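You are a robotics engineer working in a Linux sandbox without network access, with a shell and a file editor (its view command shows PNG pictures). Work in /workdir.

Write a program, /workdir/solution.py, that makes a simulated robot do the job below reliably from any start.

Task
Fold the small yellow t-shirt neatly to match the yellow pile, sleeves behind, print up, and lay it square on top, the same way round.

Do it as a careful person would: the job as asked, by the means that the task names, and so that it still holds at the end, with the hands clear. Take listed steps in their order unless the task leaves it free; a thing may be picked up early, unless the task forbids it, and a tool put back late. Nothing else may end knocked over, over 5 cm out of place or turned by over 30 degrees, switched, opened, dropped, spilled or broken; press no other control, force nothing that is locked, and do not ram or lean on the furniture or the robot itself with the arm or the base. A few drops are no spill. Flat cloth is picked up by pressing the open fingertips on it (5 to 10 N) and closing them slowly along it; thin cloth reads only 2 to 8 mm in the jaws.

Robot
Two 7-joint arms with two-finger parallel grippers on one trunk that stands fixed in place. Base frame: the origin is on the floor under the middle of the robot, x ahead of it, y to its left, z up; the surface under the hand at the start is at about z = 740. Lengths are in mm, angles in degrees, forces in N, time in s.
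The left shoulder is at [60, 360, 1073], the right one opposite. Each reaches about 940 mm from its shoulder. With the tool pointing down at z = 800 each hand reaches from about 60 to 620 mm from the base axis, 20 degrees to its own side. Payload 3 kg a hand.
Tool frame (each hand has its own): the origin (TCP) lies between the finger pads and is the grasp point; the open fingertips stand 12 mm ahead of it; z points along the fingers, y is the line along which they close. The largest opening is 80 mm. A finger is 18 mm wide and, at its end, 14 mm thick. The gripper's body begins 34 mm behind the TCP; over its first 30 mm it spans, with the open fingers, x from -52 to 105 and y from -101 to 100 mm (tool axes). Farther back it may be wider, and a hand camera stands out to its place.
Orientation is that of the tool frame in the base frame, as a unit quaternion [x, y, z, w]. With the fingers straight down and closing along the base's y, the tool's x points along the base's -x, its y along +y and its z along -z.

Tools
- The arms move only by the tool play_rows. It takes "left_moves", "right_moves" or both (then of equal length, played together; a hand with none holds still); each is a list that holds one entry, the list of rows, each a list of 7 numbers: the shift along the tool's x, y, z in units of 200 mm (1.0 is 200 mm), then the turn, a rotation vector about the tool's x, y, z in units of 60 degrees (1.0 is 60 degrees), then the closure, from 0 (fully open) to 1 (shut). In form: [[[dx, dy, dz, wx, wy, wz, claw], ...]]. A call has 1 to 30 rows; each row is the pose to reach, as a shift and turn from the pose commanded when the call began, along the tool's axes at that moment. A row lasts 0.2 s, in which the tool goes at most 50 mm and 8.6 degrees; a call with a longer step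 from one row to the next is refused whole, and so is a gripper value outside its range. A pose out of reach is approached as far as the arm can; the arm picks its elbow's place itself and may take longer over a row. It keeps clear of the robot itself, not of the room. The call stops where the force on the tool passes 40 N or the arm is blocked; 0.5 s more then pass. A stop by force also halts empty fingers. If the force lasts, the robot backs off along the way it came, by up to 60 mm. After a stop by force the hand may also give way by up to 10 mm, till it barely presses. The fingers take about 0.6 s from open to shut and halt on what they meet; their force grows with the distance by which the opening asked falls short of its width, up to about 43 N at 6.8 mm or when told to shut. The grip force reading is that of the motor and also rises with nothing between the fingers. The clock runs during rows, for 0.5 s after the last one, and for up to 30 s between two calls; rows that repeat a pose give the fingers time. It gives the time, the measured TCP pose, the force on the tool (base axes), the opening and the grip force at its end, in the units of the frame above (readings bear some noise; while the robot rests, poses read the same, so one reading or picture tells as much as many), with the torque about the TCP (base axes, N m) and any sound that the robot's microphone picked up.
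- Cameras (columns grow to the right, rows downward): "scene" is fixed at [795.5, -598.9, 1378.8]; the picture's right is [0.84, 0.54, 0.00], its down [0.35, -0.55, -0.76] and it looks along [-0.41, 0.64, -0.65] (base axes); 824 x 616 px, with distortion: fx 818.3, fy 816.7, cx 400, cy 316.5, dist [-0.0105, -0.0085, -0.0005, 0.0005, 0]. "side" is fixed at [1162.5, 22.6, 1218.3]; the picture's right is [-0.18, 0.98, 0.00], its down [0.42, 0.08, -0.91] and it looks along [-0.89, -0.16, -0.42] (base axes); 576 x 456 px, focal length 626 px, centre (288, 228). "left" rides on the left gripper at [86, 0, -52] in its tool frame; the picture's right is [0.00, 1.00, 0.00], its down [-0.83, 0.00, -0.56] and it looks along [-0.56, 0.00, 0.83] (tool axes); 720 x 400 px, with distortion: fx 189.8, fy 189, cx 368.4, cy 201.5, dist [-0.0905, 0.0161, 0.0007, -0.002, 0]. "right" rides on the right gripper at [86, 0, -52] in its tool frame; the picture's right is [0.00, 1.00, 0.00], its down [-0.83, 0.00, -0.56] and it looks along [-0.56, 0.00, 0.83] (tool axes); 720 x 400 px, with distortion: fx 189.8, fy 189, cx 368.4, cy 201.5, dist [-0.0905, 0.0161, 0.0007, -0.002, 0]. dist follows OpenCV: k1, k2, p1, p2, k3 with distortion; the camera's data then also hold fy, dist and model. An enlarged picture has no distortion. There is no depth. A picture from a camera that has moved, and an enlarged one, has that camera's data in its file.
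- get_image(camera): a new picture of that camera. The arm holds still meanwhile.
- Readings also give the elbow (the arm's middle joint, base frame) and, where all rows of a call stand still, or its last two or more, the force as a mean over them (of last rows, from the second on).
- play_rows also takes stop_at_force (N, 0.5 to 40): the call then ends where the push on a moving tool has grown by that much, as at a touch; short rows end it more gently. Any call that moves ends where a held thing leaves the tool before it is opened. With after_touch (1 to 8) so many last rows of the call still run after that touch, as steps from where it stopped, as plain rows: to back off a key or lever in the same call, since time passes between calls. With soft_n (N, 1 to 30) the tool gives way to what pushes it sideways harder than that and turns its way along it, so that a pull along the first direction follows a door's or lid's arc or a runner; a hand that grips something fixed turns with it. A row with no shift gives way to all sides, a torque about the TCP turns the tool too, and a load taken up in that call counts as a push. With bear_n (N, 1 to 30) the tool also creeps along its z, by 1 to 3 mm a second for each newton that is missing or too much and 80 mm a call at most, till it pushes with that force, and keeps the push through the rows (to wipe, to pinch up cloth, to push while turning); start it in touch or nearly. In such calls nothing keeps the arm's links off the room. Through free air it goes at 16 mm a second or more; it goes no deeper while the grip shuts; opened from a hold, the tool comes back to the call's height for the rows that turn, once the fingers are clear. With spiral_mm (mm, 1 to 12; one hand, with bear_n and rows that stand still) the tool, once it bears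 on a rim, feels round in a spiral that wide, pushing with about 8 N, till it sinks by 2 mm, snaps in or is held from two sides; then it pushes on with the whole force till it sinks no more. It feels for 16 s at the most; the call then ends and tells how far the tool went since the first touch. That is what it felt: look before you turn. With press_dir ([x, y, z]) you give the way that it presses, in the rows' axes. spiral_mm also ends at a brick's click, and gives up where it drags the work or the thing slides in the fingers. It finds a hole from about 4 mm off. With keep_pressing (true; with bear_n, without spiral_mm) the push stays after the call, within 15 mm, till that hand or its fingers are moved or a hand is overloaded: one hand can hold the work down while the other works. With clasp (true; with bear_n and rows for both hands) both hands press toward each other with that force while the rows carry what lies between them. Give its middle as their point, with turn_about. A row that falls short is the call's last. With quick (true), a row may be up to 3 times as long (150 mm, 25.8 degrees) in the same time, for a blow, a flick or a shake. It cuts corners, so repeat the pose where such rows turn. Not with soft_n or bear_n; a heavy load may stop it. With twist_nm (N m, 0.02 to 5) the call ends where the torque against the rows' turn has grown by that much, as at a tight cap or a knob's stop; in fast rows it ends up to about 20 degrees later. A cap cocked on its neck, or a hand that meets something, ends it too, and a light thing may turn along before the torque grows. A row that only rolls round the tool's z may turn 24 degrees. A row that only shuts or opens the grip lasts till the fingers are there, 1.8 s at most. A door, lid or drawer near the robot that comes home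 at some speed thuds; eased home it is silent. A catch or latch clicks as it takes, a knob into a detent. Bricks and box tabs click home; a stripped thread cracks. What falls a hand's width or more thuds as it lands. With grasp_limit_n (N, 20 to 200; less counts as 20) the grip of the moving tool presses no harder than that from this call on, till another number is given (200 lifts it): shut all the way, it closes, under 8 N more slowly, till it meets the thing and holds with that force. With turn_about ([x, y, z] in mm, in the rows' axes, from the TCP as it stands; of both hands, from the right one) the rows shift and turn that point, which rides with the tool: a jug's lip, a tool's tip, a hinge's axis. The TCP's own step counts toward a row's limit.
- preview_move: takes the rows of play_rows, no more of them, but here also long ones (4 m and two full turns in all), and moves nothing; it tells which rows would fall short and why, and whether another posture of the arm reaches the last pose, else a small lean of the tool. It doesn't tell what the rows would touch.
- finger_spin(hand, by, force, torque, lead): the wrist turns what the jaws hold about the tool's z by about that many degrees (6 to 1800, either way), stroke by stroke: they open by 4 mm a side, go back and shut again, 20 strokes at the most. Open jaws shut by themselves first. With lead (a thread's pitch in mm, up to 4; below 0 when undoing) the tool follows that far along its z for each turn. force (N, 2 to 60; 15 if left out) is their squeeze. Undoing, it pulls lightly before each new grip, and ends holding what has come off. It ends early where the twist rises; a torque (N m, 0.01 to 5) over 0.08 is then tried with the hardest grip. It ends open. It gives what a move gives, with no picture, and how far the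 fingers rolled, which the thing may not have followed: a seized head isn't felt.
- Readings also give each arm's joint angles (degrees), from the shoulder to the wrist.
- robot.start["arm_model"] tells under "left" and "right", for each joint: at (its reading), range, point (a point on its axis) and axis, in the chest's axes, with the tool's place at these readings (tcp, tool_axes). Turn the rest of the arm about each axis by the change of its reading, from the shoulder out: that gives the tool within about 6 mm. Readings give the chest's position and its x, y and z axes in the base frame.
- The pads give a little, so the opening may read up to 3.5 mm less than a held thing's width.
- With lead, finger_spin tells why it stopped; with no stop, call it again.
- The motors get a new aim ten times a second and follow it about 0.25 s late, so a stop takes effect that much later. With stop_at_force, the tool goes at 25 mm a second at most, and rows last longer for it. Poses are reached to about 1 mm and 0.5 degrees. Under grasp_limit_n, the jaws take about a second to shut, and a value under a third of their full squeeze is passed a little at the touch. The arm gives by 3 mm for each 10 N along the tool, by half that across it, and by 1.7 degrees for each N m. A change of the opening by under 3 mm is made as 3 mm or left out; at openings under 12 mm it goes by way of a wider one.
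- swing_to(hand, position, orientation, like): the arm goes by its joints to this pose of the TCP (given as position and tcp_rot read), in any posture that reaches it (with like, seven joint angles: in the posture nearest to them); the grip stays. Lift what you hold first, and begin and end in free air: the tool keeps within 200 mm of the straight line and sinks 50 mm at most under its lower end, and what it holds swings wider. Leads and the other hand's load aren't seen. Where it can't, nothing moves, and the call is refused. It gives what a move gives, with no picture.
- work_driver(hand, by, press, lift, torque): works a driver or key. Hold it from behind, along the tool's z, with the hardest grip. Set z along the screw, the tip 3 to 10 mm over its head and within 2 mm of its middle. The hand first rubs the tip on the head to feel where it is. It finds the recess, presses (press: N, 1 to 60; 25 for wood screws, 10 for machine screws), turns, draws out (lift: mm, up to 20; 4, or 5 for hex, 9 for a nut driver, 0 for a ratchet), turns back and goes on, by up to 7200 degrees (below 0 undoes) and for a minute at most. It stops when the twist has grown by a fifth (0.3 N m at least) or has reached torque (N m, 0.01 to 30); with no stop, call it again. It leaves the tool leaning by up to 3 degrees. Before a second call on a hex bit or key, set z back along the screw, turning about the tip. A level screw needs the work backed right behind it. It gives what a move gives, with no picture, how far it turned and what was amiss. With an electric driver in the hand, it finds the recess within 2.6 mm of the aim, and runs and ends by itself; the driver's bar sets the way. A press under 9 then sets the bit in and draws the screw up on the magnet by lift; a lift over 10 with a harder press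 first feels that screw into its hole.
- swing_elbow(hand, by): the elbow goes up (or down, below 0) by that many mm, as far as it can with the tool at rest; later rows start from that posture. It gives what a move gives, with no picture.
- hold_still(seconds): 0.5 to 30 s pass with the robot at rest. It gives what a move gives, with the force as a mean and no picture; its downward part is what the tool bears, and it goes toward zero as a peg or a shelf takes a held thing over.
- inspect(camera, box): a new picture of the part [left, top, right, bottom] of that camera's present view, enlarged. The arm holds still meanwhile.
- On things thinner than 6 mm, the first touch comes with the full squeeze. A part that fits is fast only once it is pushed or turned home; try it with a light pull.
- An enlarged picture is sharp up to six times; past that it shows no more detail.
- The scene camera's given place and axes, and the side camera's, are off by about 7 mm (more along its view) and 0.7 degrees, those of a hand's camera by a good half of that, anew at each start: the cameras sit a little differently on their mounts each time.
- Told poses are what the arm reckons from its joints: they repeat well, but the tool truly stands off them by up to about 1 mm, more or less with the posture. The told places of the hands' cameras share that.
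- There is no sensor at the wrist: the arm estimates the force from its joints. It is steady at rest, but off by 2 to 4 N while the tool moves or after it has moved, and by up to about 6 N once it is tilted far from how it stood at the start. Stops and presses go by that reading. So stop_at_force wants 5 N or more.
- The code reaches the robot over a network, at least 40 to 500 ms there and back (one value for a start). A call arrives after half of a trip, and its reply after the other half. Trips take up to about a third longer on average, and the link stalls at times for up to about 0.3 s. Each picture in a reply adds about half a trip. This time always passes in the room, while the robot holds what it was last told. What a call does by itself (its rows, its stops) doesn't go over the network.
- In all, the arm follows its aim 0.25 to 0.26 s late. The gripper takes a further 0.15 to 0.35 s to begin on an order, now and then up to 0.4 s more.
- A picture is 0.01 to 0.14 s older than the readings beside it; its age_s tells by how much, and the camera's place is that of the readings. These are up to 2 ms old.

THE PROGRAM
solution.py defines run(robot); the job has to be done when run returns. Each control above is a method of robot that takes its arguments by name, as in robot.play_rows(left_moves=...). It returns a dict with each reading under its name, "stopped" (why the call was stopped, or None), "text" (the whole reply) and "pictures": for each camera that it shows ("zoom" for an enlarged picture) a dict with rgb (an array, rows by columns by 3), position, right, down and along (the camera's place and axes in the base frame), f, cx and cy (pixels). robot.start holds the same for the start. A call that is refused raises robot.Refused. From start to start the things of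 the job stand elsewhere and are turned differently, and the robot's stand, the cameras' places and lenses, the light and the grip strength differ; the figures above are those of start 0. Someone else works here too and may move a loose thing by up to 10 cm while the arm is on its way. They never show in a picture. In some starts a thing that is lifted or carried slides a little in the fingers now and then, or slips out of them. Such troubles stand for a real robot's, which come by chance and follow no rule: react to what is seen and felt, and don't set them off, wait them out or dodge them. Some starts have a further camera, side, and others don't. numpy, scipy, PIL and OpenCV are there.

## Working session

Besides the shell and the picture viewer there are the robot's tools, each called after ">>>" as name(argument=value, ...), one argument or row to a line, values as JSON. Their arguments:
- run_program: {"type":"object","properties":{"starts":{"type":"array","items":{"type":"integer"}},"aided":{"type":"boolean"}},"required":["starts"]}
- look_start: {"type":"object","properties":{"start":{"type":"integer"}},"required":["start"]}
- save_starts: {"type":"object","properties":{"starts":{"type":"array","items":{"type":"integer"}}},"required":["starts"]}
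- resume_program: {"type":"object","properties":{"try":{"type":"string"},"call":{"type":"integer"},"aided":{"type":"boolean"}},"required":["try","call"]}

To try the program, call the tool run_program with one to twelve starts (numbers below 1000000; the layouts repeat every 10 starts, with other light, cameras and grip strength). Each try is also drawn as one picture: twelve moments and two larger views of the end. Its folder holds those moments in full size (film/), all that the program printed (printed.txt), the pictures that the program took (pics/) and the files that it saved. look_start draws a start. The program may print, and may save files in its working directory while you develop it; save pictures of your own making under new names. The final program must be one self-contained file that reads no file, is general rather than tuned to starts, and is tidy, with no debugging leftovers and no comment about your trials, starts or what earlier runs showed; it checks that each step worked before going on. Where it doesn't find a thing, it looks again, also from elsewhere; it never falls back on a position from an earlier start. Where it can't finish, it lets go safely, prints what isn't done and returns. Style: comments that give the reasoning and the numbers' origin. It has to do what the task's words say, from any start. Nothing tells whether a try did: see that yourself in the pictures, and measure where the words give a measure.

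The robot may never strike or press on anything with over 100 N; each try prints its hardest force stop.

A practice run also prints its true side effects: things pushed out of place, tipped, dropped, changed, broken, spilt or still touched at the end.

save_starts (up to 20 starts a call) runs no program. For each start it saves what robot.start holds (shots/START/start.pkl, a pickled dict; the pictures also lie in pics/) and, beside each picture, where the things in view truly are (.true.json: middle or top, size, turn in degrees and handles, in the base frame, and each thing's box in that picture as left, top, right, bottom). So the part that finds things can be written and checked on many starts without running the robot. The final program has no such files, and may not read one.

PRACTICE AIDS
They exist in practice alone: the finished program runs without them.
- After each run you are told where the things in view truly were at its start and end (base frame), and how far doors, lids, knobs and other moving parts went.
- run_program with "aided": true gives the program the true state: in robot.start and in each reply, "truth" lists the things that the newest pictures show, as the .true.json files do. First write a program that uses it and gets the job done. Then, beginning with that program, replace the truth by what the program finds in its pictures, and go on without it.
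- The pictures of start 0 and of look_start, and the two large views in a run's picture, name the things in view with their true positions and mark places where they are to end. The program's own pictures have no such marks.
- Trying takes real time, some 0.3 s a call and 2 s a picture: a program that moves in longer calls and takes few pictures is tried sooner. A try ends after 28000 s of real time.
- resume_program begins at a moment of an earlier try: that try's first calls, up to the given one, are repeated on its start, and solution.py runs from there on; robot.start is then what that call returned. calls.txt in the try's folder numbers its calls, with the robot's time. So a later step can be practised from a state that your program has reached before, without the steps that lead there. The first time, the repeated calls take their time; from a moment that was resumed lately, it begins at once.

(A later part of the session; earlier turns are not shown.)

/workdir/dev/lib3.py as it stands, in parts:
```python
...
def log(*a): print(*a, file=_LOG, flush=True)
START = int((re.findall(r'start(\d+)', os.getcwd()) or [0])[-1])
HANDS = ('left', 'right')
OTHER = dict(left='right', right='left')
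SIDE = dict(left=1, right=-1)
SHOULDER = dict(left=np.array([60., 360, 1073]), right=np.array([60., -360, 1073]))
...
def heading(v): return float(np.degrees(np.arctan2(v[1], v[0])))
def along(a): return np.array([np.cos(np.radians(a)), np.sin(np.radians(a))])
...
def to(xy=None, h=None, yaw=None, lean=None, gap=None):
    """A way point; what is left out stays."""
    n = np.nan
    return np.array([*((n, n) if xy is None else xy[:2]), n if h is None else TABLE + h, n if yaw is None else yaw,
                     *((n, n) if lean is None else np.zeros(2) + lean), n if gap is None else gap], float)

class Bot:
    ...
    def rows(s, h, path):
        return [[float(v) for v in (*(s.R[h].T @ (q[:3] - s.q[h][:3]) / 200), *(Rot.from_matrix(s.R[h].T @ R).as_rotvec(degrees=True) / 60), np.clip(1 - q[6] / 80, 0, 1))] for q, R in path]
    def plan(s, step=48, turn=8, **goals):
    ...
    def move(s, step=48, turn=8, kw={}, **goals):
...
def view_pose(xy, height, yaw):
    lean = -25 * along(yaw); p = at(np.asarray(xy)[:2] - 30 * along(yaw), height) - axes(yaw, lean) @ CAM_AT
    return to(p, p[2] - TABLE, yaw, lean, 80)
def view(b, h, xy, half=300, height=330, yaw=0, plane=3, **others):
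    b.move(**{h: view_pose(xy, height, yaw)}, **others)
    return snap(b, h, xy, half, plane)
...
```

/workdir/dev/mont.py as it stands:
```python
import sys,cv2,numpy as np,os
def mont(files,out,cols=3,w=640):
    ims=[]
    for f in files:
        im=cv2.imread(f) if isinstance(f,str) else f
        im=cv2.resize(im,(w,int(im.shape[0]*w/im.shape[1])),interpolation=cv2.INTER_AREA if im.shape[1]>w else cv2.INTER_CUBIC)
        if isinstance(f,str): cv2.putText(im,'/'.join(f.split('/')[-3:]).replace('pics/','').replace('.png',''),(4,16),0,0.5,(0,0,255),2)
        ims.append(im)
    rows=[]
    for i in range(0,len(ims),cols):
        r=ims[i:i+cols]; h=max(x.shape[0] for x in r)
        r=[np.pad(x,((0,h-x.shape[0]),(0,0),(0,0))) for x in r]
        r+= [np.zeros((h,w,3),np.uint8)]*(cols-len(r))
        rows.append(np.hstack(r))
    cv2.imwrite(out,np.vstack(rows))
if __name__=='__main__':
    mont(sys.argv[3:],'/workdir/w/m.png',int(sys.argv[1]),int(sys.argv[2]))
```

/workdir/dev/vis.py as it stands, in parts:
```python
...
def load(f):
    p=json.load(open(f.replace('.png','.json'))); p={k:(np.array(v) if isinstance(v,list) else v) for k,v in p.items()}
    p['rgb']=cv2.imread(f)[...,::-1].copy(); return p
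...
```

View /workdir/w/m.png

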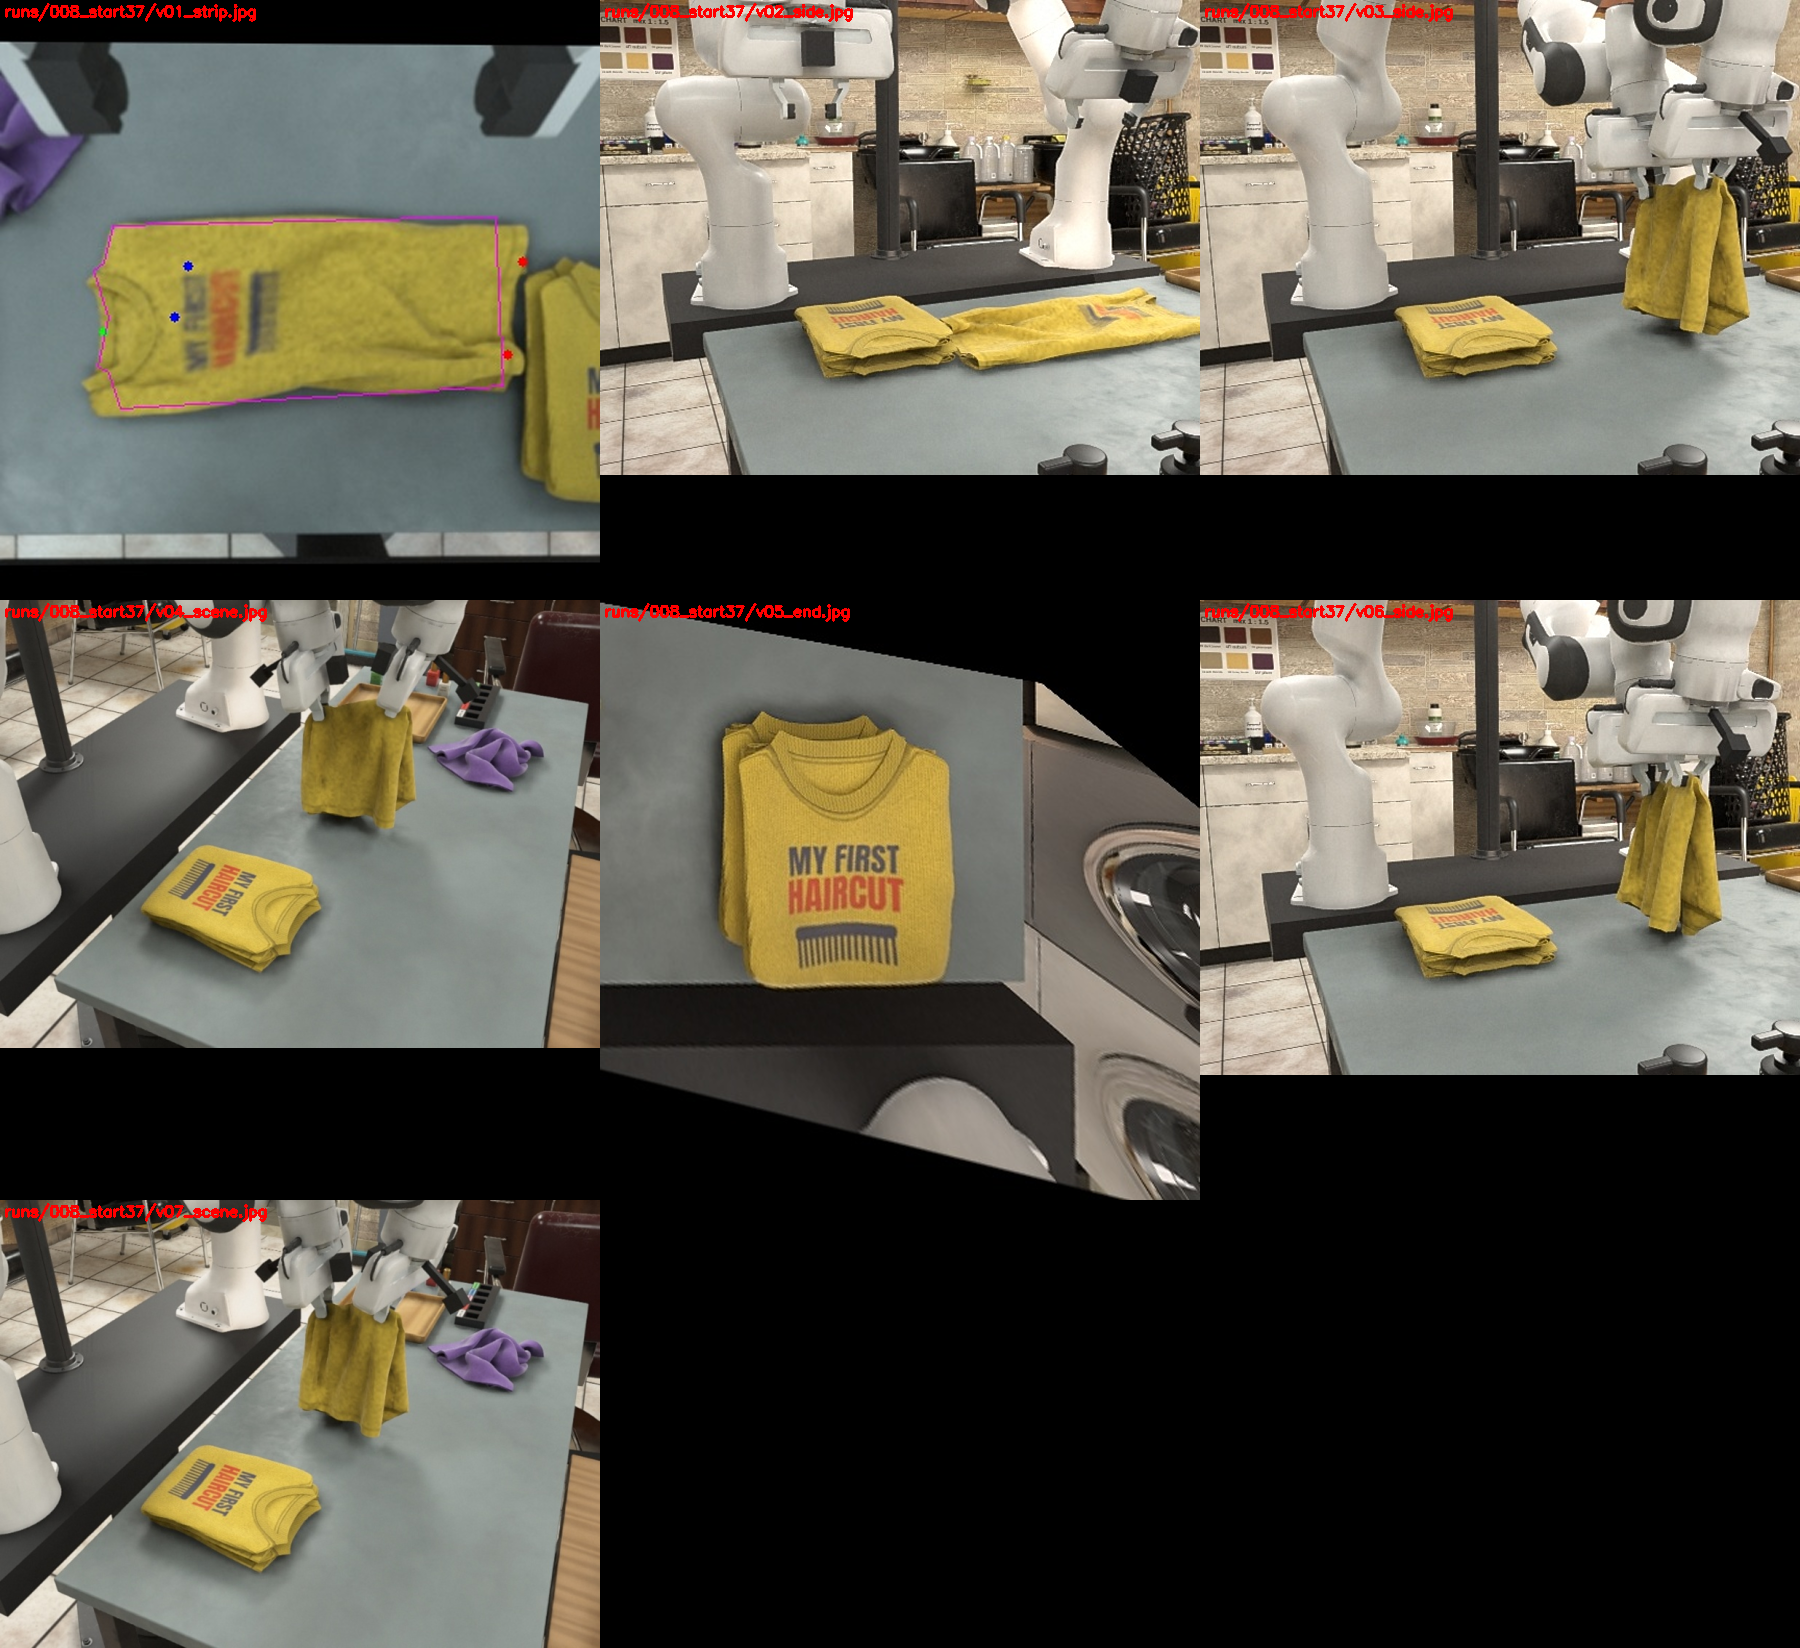

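```bash
cd /workdir; cat > dev/e7.py <<'EOF'
import pickle
def run(robot):
    b = Bot(robot); rng = np.random.default_rng(START); out = []
    T = max((t for t in robot.start['truth'] if 'folded' in t['name']), key=lambda t: t['centre'][2]); pile = np.array(T['centre'][:2])
    b.move(left=view_pose((520, 260), 520, 0), right=view_pose((520, -200), 520, 0))
    for h in HANDS: robot.get_image(camera=h)
    h = 'right' if pile[1] < 100 else 'left'
    view(b, h, pile, 200, 360, plane=42, **{OTHER[h]: to((450, -SIDE[h] * 400), 330, 0, 0)})
    b.move(left=to((480, 300), 300, -45, 0, 0), right=to((480, -300), 300, 45, 0, 0))
    def ask(tag, **goals):
        paths = b.plan(step=100, **goals); n = len(next(iter(paths.values()))); pick = np.unique(np.linspace(0, n - 1, min(n, 12)).round().astype(int))
        try: r = robot.preview_move(**{h + '_moves': [b.rows(h, [pa[i] for i in pick])] for h, pa in paths.items()})
        except robot.Refused as e: r = dict(text='REFUSED ' + str(e))
        out.append((tag, {h: [pa[i] for i in pick] for h, pa in paths.items()}, {k: v for k, v in r.items() if k not in ('pictures', 'truth')}))
        pickle.dump(out, open('prev.pkl', 'wb'))
    t0 = time.time()
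    while time.time() - t0 < 200:
        if rng.random() < .35:
            h = 'right'; xy = (rng.uniform(230, 380), rng.uniform(-380, -100)); 
            ask('near', right=[to(xy, 200, rng.uniform(50, 130), rng.uniform(-25, 25, 2)), to(h=rng.choice([15, 70]))])
        else:
            c = np.array([rng.uniform(350, 700), rng.uniform(-280, 350)]); hh = rng.uniform(15, 450) if rng.random() < .6 else 15
            bis = (heading(c - SHOULDER['left'][:2]) + heading(c - SHOULDER['right'][:2])) / 2; lam = bis + 90 + rng.uniform(-100, 100)
            d = rng.uniform(60, 85) if rng.random() < .6 else rng.uniform(85, 200); L = rng.uniform(0, 22); G = {}
            for h in HANDS:
                p = c + SIDE[h] * d * along(lam); ideal = c + SIDE[h] * 220 * along(bis + 90)
                G[h] = [to(ideal, hh, lam - (180 if h == 'left' else 0), -L * SIDE[h] * along(lam)), to(c + SIDE[h] * (d + 120) * along((2 * lam + bis + 90) / 3)), to(p)]
            ask('pair', **G)
    log(len(out))
    # real moves, for the elbow's habits
    J = []
    for xy, hh in [((400, -250), 300), ((330, -300), 250), ((290, -306), 200), ((280, -306), 160), ((450, -100), 300), ((600, 0), 300), ((500, 100), 400)]:
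        b.move(right=to(xy, hh, 89, 0), left=to((450, 450), 330)); J.append({k: v for k, v in b.last.items() if k not in ('pictures', 'truth')})
        log(b.last['right_joint angles'], b.last['right_elbow'])
    pickle.dump(J, open('joints.pkl', 'wb'))
EOF
cat dev/lib3.py dev/e7.py > solution.py; python3 - <<'EOF'
import pickle
s=pickle.load(open('/workdir/shots/7/start.pkl','rb'))
print(s['arm_model'])
EOF
```

```text
{'left': {'at': [29.57, 13.83, 5.31, 110.04, -1.52, 56.19, 35.58], 'range': [[-164.0, 164.0], [-99.0, 99.0], [-164.0, 164.0], [6.0, 174.0], [-164.0, 164.0], [-33.0, 179.0], [-209.0, 119.0]], 'point': [[60.0, 360.0, 0.0], [60.0, 360.0, 0.0], [125.7, 322.7, 306.8], [191.3, 276.7, 287.2], [489.4, 66.2, 142.1], [489.4, 66.2, 142.1], [561.0, 15.0, 35.1]], 'axis': [[0.0, 0.0, -1.0], [0.4935, 0.8697, 0.0], [-0.2079, 0.118, -0.971], [0.5695, 0.8217, -0.0221], [-0.6759, 0.4834, 0.5563], [0.5817, 0.8134, 0.0], [0.0, 0.0001, 1.0]], 'slides': [False, False, False, False, False, False, False], 'tcp': [561.0, 15.0, -64.9], 'tool_axes': [[-1.0, -0.0002, 0.0], [-0.0002, 1.0, -0.0001], [0.0, -0.0001, -1.0]]}, 'right': {'at': [-11.01, -46.72, -0.05, 159.37, 0.03, 67.28, -11.04], 'range': [[-164.0, 164.0], [-99.0, 99.0], [-164.0, 164.0], [6.0, 174.0], [-164.0, 164.0], [-33.0, 179.0], [-209.0, 119.0]], 'point': [[60.0, -360.0, 0.0], [60.0, -360.0, 0.0], [-165.8, -316.1, 216.6], [-110.3, -326.9, 276.7], [268.7, -400.9, 204.9], [268.7, -400.9, 204.9], [355.2, -417.7, 98.1]], 'axis': [[0.0, 0.0, 1.0], [0.191, 0.9816, 0.0], [-0.7146, 0.139, 0.6856], [0.1916, 0.9815, 0.0007], [0.9058, -0.1766, -0.3851], [0.1918, 0.9814, 0.0012], [0.0014, 0.001, -1.0]], 'slides': [False, False, False, False, False, False, False], 'tcp': [355.4, -417.6, -1.9], 'tool_axes': [[-1.0, 0.0003, -0.0014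], [0.0003, 1.0, 0.001], [0.0014, 0.001, -1.0]]}}
```

>>> run_program(
  starts=[40,41,42,43,44,45,46,47,48,49,53,56],
  aided=true,
)

```text
start 40: the program ran to its end; ended at 43 s after 219 calls; force stops 0; side effects: none; picture: runs/009_start40/film.png
truly, at the start (base frame, mm): small yellow t-shirt middle [663.0, -218.0, 770.0], its own corners (two of the hem, then the upper outer ends) [[629.0, -236.0, 747.0], [657.0, -236.0, 741.0], [725.0, -300.0, 741.0], [628.0, -120.0, 741.0]], the middle of its top edge [704.0, -190.0, 741.0], 21% lying open; folded yellow t-shirt middle [382.0, -171.0, 771.0], turned -86.0 degrees; folded yellow t-shirt middle [394.0, -165.0, 750.0], turned -88.0 degrees
truly, at the end (base frame, mm): small yellow t-shirt middle [663.0, -218.0, 770.0], its own corners (two of the hem, then the upper outer ends) [[629.0, -236.0, 747.0], [657.0, -236.0, 741.0], [725.0, -300.0, 741.0], [628.0, -120.0, 741.0]], the middle of its top edge [704.0, -190.0, 741.0], 21% lying open; purple towel middle [644.0, 478.0, 761.0], its own corners [[745.0, 556.0, 746.0], [662.0, 473.0, 742.0], [703.0, 387.0, 743.0], [509.0, 494.0, 743.0]], 29% lying open; bamboo towel tray middle [380.0, 620.0, 751.0], turned -90.0 degrees

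start 41: the program ran to its end; ended at 97 s after 161 calls; force stops 0; side effects: none; picture: runs/009_start41/film.png
truly, at the start (base frame, mm): small yellow t-shirt middle [699.0, -44.0, 770.0], its own corners (two of the hem, then the upper outer ends) [[665.0, -61.0, 747.0], [692.0, -62.0, 741.0], [760.0, -127.0, 741.0], [666.0, 55.0, 741.0]], the middle of its top edge [740.0, -16.0, 741.0], 21% lying open; folded yellow t-shirt middle [388.0, -41.0, 771.0], turned -93.0 degrees; folded yellow t-shirt middle [398.0, -41.0, 750.0], turned -96.0 degrees
truly, at the end (base frame, mm): small yellow t-shirt middle [699.0, -44.0, 770.0], its own corners (two of the hem, then the upper outer ends) [[665.0, -61.0, 747.0], [692.0, -62.0, 741.0], [760.0, -127.0, 741.0], [666.0, 55.0, 741.0]], the middle of its top edge [740.0, -16.0, 741.0], 21% lying open; purple towel middle [644.0, 578.0, 761.0], its own corners [[745.0, 656.0, 746.0], [661.0, 573.0, 742.0], [703.0, 487.0, 743.0], [509.0, 594.0, 743.0]], 29% lying open; folded yellow t-shirt middle [388.0, -41.0, 771.0], turned -93.0 degrees; folded yellow t-shirt middle [398.0, -41.0, 750.0], turned -96.0 degrees; bamboo towel tray middle [380.0, 720.0, 751.0], turned -90.0 degrees

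start 42: the program ran to its end; ended at 85 s after 183 calls; force stops 0; side effects: none; picture: runs/009_start42/film.png
truly, at the start (base frame, mm): small yellow t-shirt middle [692.0, -65.0, 770.0], its own corners (two of the hem, then the upper outer ends) [[654.0, -68.0, 747.0], [679.0, -80.0, 741.0], [716.0, -166.0, 741.0], [700.0, 38.0, 741.0]], the middle of its top edge [741.0, -56.0, 741.0], 21% lying open; folded yellow t-shirt middle [371.0, 6.0, 771.0], turned -95.0 degrees; folded yellow t-shirt middle [381.0, 4.0, 750.0], turned -98.0 degrees
truly, at the end (base frame, mm): small yellow t-shirt middle [692.0, -65.0, 770.0], its own corners (two of the hem, then the upper outer ends) [[654.0, -68.0, 747.0], [679.0, -80.0, 741.0], [716.0, -166.0, 741.0], [700.0, 38.0, 741.0]], the middle of its top edge [741.0, -56.0, 741.0], 21% lying open; folded yellow t-shirt middle [371.0, 6.0, 771.0], turned -95.0 degrees; folded yellow t-shirt middle [381.0, 4.0, 750.0], turned -98.0 degrees; purple towel middle [644.0, 628.0, 761.0], its own corners [[745.0, 706.0, 746.0], [661.0, 623.0, 742.0], [703.0, 537.0, 743.0], [509.0, 644.0, 743.0]], 29% lying open

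start 43: the program ran to its end; ended at 54 s after 218 calls; force stops 0; side effects: none; picture: runs/009_start43/film.png
truly, at the start (base frame, mm): small yellow t-shirt middle [719.0, 203.0, 771.0], its own corners (two of the hem, then the upper outer ends) [[683.0, 192.0, 747.0], [709.0, 186.0, 741.0], [763.0, 109.0, 741.0], [707.0, 306.0, 741.0]], the middle of its top edge [765.0, 221.0, 741.0], 22% lying open; folded yellow t-shirt middle [423.0, 229.0, 771.0], turned -94.0 degrees; folded yellow t-shirt middle [433.0, 228.0, 750.0], turned -97.0 degrees
truly, at the end (base frame, mm): small yellow t-shirt middle [719.0, 203.0, 771.0], its own corners (two of the hem, then the upper outer ends) [[683.0, 192.0, 747.0], [709.0, 186.0, 741.0], [763.0, 109.0, 741.0], [707.0, 306.0, 741.0]], the middle of its top edge [765.0, 221.0, 741.0], 22% lying open; folded yellow t-shirt middle [423.0, 229.0, 771.0], turned -94.0 degrees; folded yellow t-shirt middle [433.0, 228.0, 750.0], turned -97.0 degrees

start 44: the program ran to its end; ended at 80 s after 169 calls; force stops 0; side effects: none; picture: runs/009_start44/film.png
truly, at the start (base frame, mm): small yellow t-shirt middle [662.0, 45.0, 770.0], its own corners (two of the hem, then the upper outer ends) [[624.0, 40.0, 747.0], [650.0, 30.0, 741.0], [691.0, -54.0, 741.0], [665.0, 149.0, 741.0]], the middle of its top edge [710.0, 56.0, 741.0], 21% lying open; folded yellow t-shirt middle [388.0, 2.0, 771.0], turned -94.0 degrees; purple towel middle [644.0, 628.0, 761.0], its own corners [[745.0, 706.0, 746.0], [661.0, 623.0, 742.0], [703.0, 537.0, 743.0], [509.0, 644.0, 743.0]], 29% lying open; folded yellow t-shirt middle [398.0, 2.0, 750.0], turned -96.0 degrees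; black bottle pump middle [952.0, 79.0, 816.0], turned 0.0 degrees
truly, at the end (base frame, mm): small yellow t-shirt middle [662.0, 45.0, 770.0], its own corners (two of the hem, then the upper outer ends) [[624.0, 40.0, 747.0], [650.0, 30.0, 741.0], [691.0, -54.0, 741.0], [665.0, 149.0, 741.0]], the middle of its top edge [710.0, 56.0, 741.0], 21% lying open; folded yellow t-shirt middle [388.0, 2.0, 771.0], turned -94.0 degrees; folded yellow t-shirt middle [398.0, 2.0, 750.0], turned -96.0 degrees; purple towel middle [644.0, 628.0, 761.0], its own corners [[745.0, 706.0, 746.0], [661.0, 623.0, 742.0], [703.0, 537.0, 743.0], [509.0, 644.0, 743.0]], 29% lying open

start 45: the program ran to its end; ended at 44 s after 200 calls; force stops 0; side effects: none; picture: runs/009_start45/film.png
truly, at the start (base frame, mm): small yellow t-shirt middle [731.0, -117.0, 770.0], its own corners (two of the hem, then the upper outer ends) [[697.0, -134.0, 747.0], [724.0, -135.0, 741.0], [792.0, -200.0, 741.0], [698.0, -18.0, 741.0]], the middle of its top edge [772.0, -89.0, 741.0], 22% lying open; folded yellow t-shirt middle [430.0, -63.0, 771.0], turned -84.0 degrees; folded yellow t-shirt middle [441.0, -54.0, 750.0], turned -86.0 degrees
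truly, at the end (base frame, mm): small yellow t-shirt middle [731.0, -117.0, 770.0], its own corners (two of the hem, then the upper outer ends) [[697.0, -134.0, 747.0], [724.0, -135.0, 741.0], [792.0, -200.0, 741.0], [698.0, -18.0, 741.0]], the middle of its top edge [772.0, -89.0, 741.0], 22% lying open; folded yellow t-shirt middle [430.0, -63.0, 771.0], turned -84.0 degrees; folded yellow t-shirt middle [441.0, -54.0, 750.0], turned -86.0 degrees; purple towel middle [694.0, 578.0, 761.0], its own corners [[795.0, 656.0, 746.0], [711.0, 574.0, 742.0], [753.0, 487.0, 743.0], [559.0, 594.0, 743.0]], 29% lying open; bamboo towel tray middle [430.0, 720.0, 751.0], turned -90.0 degrees

start 46: the program ran to its end; ended at 37 s after 199 calls; force stops 0; side effects: none; picture: runs/009_start46/film.png
truly, at the start (base frame, mm): small yellow t-shirt middle [721.0, -224.0, 770.0], its own corners (two of the hem, then the upper outer ends) [[689.0, -203.0, 747.0], [702.0, -227.0, 741.0], [679.0, -318.0, 741.0], [790.0, -146.0, 741.0]], the middle of its top edge [765.0, -246.0, 741.0], 22% lying open; black bottle pump middle [870.0, -476.0, 816.0], turned -45.0 degrees; folded yellow t-shirt middle [472.0, -56.0, 771.0], turned -139.0 degrees
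truly, at the end (base frame, mm): small yellow t-shirt middle [721.0, -224.0, 770.0], its own corners (two of the hem, then the upper outer ends) [[689.0, -203.0, 747.0], [702.0, -227.0, 741.0], [679.0, -318.0, 741.0], [790.0, -146.0, 741.0]], the middle of its top edge [765.0, -246.0, 741.0], 22% lying open; folded yellow t-shirt middle [472.0, -56.0, 771.0], turned -139.0 degrees; folded yellow t-shirt middle [478.0, -64.0, 750.0], turned -142.0 degrees

start 47: the program ran to its end; ended at 42 s after 213 calls; force stops 0; side effects: none; picture: runs/009_start47/film.png
truly, at the start (base frame, mm): small yellow t-shirt middle [659.0, -272.0, 770.0], its own corners (two of the hem, then the upper outer ends) [[629.0, -295.0, 747.0], [656.0, -291.0, 741.0], [735.0, -342.0, 741.0], [609.0, -181.0, 741.0]], the middle of its top edge [695.0, -237.0, 741.0], 21% lying open; black bottle pump middle [952.0, -171.0, 816.0], turned 0.0 degrees; folded yellow t-shirt middle [375.0, -236.0, 771.0], turned -91.0 degrees
truly, at the end (base frame, mm): small yellow t-shirt middle [659.0, -272.0, 770.0], its own corners (two of the hem, then the upper outer ends) [[629.0, -295.0, 747.0], [656.0, -291.0, 741.0], [735.0, -342.0, 741.0], [609.0, -181.0, 741.0]], the middle of its top edge [695.0, -237.0, 741.0], 21% lying open; bamboo towel tray middle [380.0, 520.0, 751.0], turned -90.0 degrees; purple towel middle [644.0, 378.0, 761.0], its own corners [[745.0, 456.0, 746.0], [662.0, 373.0, 742.0], [704.0, 287.0, 743.0], [509.0, 394.0, 743.0]], 29% lying open; white top coat bottle middle [475.0, 688.0, 777.0], turned -86.0 degrees; blue primer bottle middle [385.0, 688.0, 777.0], turned -96.0 degrees; black bottle holder middle [570.0, 652.0, 751.0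], turned -90.0 degrees; green cuticle gel bottle middle [295.0, 688.0, 777.0], turned -85.0 degrees; red color coat bottle middle [430.0, 754.0, 777.0], turned -93.0 degrees; pink base coat bottle middle [340.0, 754.0, 777.0], turned -87.0 degrees

start 48: the program ran to its end; ended at 39 s after 175 calls; force stops 0; side effects: none; picture: runs/009_start48/film.png
truly, at the start (base frame, mm): small yellow t-shirt middle [678.0, 50.0, 770.0], its own corners (two of the hem, then the upper outer ends) [[640.0, 47.0, 747.0], [665.0, 35.0, 741.0], [702.0, -50.0, 741.0], [685.0, 153.0, 741.0]], the middle of its top edge [727.0, 59.0, 741.0], 21% lying open; folded yellow t-shirt middle [359.0, 22.0, 771.0], turned -87.0 degrees; folded yellow t-shirt middle [369.0, 27.0, 750.0], turned -90.0 degrees; black bottle pump middle [952.0, 129.0, 816.0], turned 0.0 degrees; black bottle pump middle [952.0, 54.0, 816.0], turned 0.0 degrees
truly, at the end (base frame, mm): small yellow t-shirt middle [678.0, 50.0, 770.0], its own corners (two of the hem, then the upper outer ends) [[640.0, 47.0, 747.0], [665.0, 35.0, 741.0], [702.0, -50.0, 741.0], [685.0, 153.0, 741.0]], the middle of its top edge [727.0, 59.0, 741.0], 21% lying open; folded yellow t-shirt middle [359.0, 22.0, 771.0], turned -87.0 degrees; folded yellow t-shirt middle [369.0, 27.0, 750.0], turned -90.0 degrees; purple towel middle [644.0, 678.0, 761.0], its own corners [[745.0, 756.0, 746.0], [661.0, 673.0, 742.0], [703.0, 587.0, 743.0], [509.0, 694.0, 743.0]], 29% lying open

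start 49: the program ran to its end; ended at 54 s after 179 calls; force stops 0; side effects: none; picture: runs/009_start49/film.png
truly, at the start (base frame, mm): small yellow t-shirt middle [644.0, -107.0, 771.0], its own corners (two of the hem, then the upper outer ends) [[610.0, -124.0, 747.0], [637.0, -125.0, 741.0], [705.0, -190.0, 741.0], [611.0, -8.0, 741.0]], the middle of its top edge [685.0, -79.0, 741.0], 21% lying open; folded yellow t-shirt middle [383.0, -195.0, 771.0], turned -87.0 degrees; folded yellow t-shirt middle [394.0, -189.0, 750.0], turned -90.0 degrees
truly, at the end (base frame, mm): small yellow t-shirt middle [644.0, -107.0, 771.0], its own corners (two of the hem, then the upper outer ends) [[610.0, -124.0, 747.0], [637.0, -125.0, 741.0], [705.0, -190.0, 741.0], [611.0, -8.0, 741.0]], the middle of its top edge [685.0, -79.0, 741.0], 21% lying open; purple towel middle [644.0, 478.0, 761.0], its own corners [[745.0, 556.0, 746.0], [662.0, 473.0, 742.0], [703.0, 387.0, 743.0], [509.0, 494.0, 743.0]], 29% lying open; bamboo towel tray middle [380.0, 620.0, 751.0], turned -90.0 degrees

start 53: the program ran to its end; ended at 35 s after 207 calls; force stops 0; side effects: none; picture: runs/009_start53/film.png
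truly, at the start (base frame, mm): small yellow t-shirt middle [719.0, 203.0, 771.0], its own corners (two of the hem, then the upper outer ends) [[683.0, 192.0, 747.0], [709.0, 186.0, 741.0], [763.0, 109.0, 741.0], [707.0, 306.0, 741.0]], the middle of its top edge [765.0, 221.0, 741.0], 22% lying open; folded yellow t-shirt middle [423.0, 229.0, 771.0], turned -94.0 degrees; folded yellow t-shirt middle [433.0, 228.0, 750.0], turned -97.0 degrees
truly, at the end (base frame, mm): small yellow t-shirt middle [719.0, 203.0, 771.0], its own corners (two of the hem, then the upper outer ends) [[683.0, 192.0, 747.0], [709.0, 186.0, 741.0], [763.0, 109.0, 741.0], [707.0, 306.0, 741.0]], the middle of its top edge [765.0, 221.0, 741.0], 22% lying open; folded yellow t-shirt middle [423.0, 229.0, 771.0], turned -94.0 degrees; folded yellow t-shirt middle [433.0, 228.0, 750.0], turned -97.0 degrees

start 56: the program ran to its end; ended at 81 s after 195 calls; force stops 0; side effects: none; picture: runs/009_start56/film.png
truly, at the start (base frame, mm): small yellow t-shirt middle [721.0, -224.0, 770.0], its own corners (two of the hem, then the upper outer ends) [[689.0, -203.0, 747.0], [702.0, -227.0, 741.0], [679.0, -318.0, 741.0], [790.0, -146.0, 741.0]], the middle of its top edge [765.0, -246.0, 741.0], 22% lying open; folded yellow t-shirt middle [472.0, -56.0, 771.0], turned -139.0 degrees; folded yellow t-shirt middle [478.0, -64.0, 750.0], turned -142.0 degrees
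truly, at the end (base frame, mm): small yellow t-shirt middle [721.0, -224.0, 770.0], its own corners (two of the hem, then the upper outer ends) [[689.0, -203.0, 747.0], [702.0, -227.0, 741.0], [679.0, -318.0, 741.0], [790.0, -146.0, 741.0]], the middle of its top edge [765.0, -246.0, 741.0], 22% lying open; folded yellow t-shirt middle [472.0, -56.0, 771.0], turned -139.0 degrees; folded yellow t-shirt middle [478.0, -64.0, 750.0], turned -142.0 degrees
```

```bash
cd /workdir; tail -16 runs/009_start47/log.txt | cut -c1-250; python3 - <<'EOF'
import pickle,glob,collections,re
D=[]
for f in glob.glob('/workdir/runs/009_*/prev.pkl'): D+=pickle.load(open(f,'rb'))
print(len(D))
c=collections.Counter(re.sub(r'[-\d.]+','#',d[2]['text'])[:170] for d in D)
for k,v in c.most_common(14): print(v,repr(k))
print(D[0][2])
for d in D[:40]:
    if d[0]=='near': print(d[1]['right'][-1][0].round(), d[2]['text'][:400])
EOF
ls runs/009_start47/pics; python3 dev/mont.py 4 490 $(for s in 40 41 43 45 46 47 48 49; do ls runs/009_start$s/pics/00[1-9]*.png | head -2; done)
```

```text
200
t=32.5 (+24.7, 6 rows) real 2 R [ 400.5 -250.5 1039.9] w0.0 F[0.5 0.3 0.6] L [ 451.2  450.1 1069.6] w0.0 F[ 0.6 -2.1  0.3]
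[7.8, -32.8, 9.9, 154.9, 6.3, 57.4, -76.6] [-43.9, -359.8, 1382.8]
t=33.7 (+1.2, 3 rows) real 2 R [ 330.1 -300.   989.6] w0.0 F[0.6 0.5 0.9] L [ 451.   450.4 1069.5] w0.0 F[-0.2 -0.4 -0.8]
[6.5, -47.0, 6.9, 171.9, 6.4, 54.8, -81.5] [-115.1, -369.9, 1347.9]
t=36.4 (+2.7, 2 rows) real 2 R [ 294.5 -305.   945.8] w0.0 F[-0.7  1.5  0.9] L [ 450.8  450.3 1069.6] w0.0 F[-0.4 -0.8 -0.3]
[-43.2, -98.4, 69.5, 173.8, 70.1, 100.6, -126.5] [-118.1, -86.8, 1054.9]
  SHORT right [ 280. -306.  900.   89.    0.    0.    0.] ['right hand out of reach, approached as far as the arm can: row 1 (row 1: joint 2, 4 at its end (1 is at the shoulder); short by 40.0 mm and 0.0 degrees)']
t=37.2 (+0.8, 1 rows) real 1 R [ 295.8 -304.5  943.7] w0.0 F[-0.7  1.2  0.5] L [ 450.9  450.3 1069.6] w0.0 F[-0.2 -0.5 -0.5]
[-43.6, -98.7, 70.1, 173.7, 70.9, 101.0, -126.7] [-116.0, -86.0, 1052.9]
t=39.0 (+1.8, 6 rows) real 2 R [ 449.7 -100.2 1040.4] w0.0 F[-0.9  1.2  0.5] L [ 450.8  450.2 1069.8] w0.0 F[-0.7 -0.8 -0.7]
[-59.2, -72.9, 70.7, 130.0, 64.2, 93.1, -101.8] [-24.1, -67.9, 1191.7]
t=40.5 (+1.5, 4 rows) real 3 R [ 600.7   -1.3 1039.6] w0.0 F[-0.8  0.2  0.6] L [ 451.1  450.4 1069.6] w0.0 F[-0.3 -0.7 -0.6]
[-87.6, -68.9, 85.2, 92.5, 68.5, 93.8, -90.7] [130.1, -64.0, 1193.1]
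t=41.9 (+1.4, 4 rows) real 2 R [ 500.7   98.7 1139.7] w0.0 F[ 0.2 -0.6  0.2] L [ 451.   450.2 1069.6] w0.0 F[-0.2  0.2 -0.3]
[-76.3, -63.9, 78.1, 85.4, 64.1, 102.7, -76.4] [73.0, -72.0, 1226.9]
2162
1611 'every row is in reach'
81 'left hand would fall short: row # (row #: the arm would meet the other arm; short by # mm and # degrees; another posture of the arm reaches the last pose)\nright hand woul'
73 'left hand would fall short: row # (row #: the arm would meet the other arm; short by # mm and # degrees; another posture of the arm reaches the last pose)'
40 'right hand would fall short: row #, #, # (row #: joint #, # at its end (# is at the shoulder); short by # mm and # degrees; another posture of the arm reaches the last po'
33 'right hand would fall short: row #, #, # (row #: joint # at its end (# is at the shoulder); short by # mm and # degrees; another posture of the arm reaches the last pose)'
29 "right hand would fall short: row #, #, # (row #: the arm would meet the robot's body; short by # mm and # degrees; another posture of the arm reaches the last pose)"
25 "right hand would fall short: row #, #, #, # (row #: the arm would meet the robot's body; short by # mm and # degrees; another posture of the arm reaches the last pose)"
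17 'right hand would fall short: row #, # (row #: joint #, # at its end (# is at the shoulder); short by # mm and # degrees; another posture of the arm reaches the last pose)'
16 "right hand would fall short: row #, # (row #: the arm would meet the robot's body; short by # mm and # degrees; another posture of the arm reaches the last pose)"
15 'right hand would fall short: row #, #, #, # (row #: joint #, # at its end (# is at the shoulder); short by # mm and # degrees; another posture of the arm reaches the last'
14 'right hand would fall short: row #, # (row #: the arm is stretched; short by # mm and # degrees; no clear posture reaches the last pose from here)'
11 "right hand would fall short: row #, #, #, #, # (row #: the arm would meet the robot's body; short by # mm and # degrees; another posture of the arm reaches the last pose)"
11 "left hand would fall short: row #, # (row #: the arm would meet the robot's body; short by # mm and # degrees; another posture of the arm reaches the last pose)"
10 'right hand would fall short: row # (row #: the arm would meet the other arm; short by # mm and # degrees; another posture of the arm reaches the last pose)'
{'stopped': None, 'text': 'every row is in reach', 'every row is in reach': ''}
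[ 251. -159.  755.   53.   18.   -5.    0.] right hand would fall short: row 4 (row 4: joint 2, 4 at its end (1 is at the shoulder); short by 70.0 mm and 0.0 degrees; another posture of the arm reaches the last pose)
[ 356. -218.  755.  120.    9.   17.    0.] every row is in reach
[ 238. -221.  755.   55.  -16.   13.    0.] right hand would fall short: row 4 (row 4: joint 2, 4 at its end (1 is at the shoulder); short by 23.0 mm and 0.0 degrees; another posture of the arm reaches the last pose)
[ 368. -358.  810.  121.   17.    5.    0.] right hand would fall short: row 11 (row 11: joint 4 at its end (1 is at the shoulder); short by 63.0 mm and 0.0 degrees; another posture of the arm reaches the last pose)
[ 297. -199.  755.   59.    7.  -16.    0.] every row is in reach
[ 233. -243.  810.   95.  -23.  -19.    0.] every row is in reach
[ 339. -154.  810.   80.  -12.   16.    0.] every row is in reach
[ 352. -114.  810.  116.   -2.   11.    0.] every row is in reach
[ 302. -184.  810.   67.  -14.  -11.    0.] every row is in reach
[ 246. -347.  755.  107.  -22.  -12.    0.] every row is in reach
[ 257. -354.  810.  102.   14.   17.    0.] right hand would fall short: row 6, 7, 8, 9, 10 (row 6: joint 2, 4 at its end (1 is at the shoulder); short by 17.0 mm and 4.0 degrees; no clear posture reaches the last pose from here; it does with the tool turned by [-4.0, 14.0, 4.0] degrees about the base axes)
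[ 254. -131.  810.   76.   21.   13.    0.] right hand would fall short: row 4, 5, 6, 7 (row 4: joint 2, 4 at its end (1 is at the shoulder); short by 5.0 mm and 1.0 degrees; another posture of the arm reaches the last pose)
000_left.json
000_left.png
000_right.json
000_right.png
000_scene.json
000_scene.png
000_side.json
000_side.png
002_left.json
002_left.png
003_right.json
003_right.png
006_zoom.json
006_zoom.png
```

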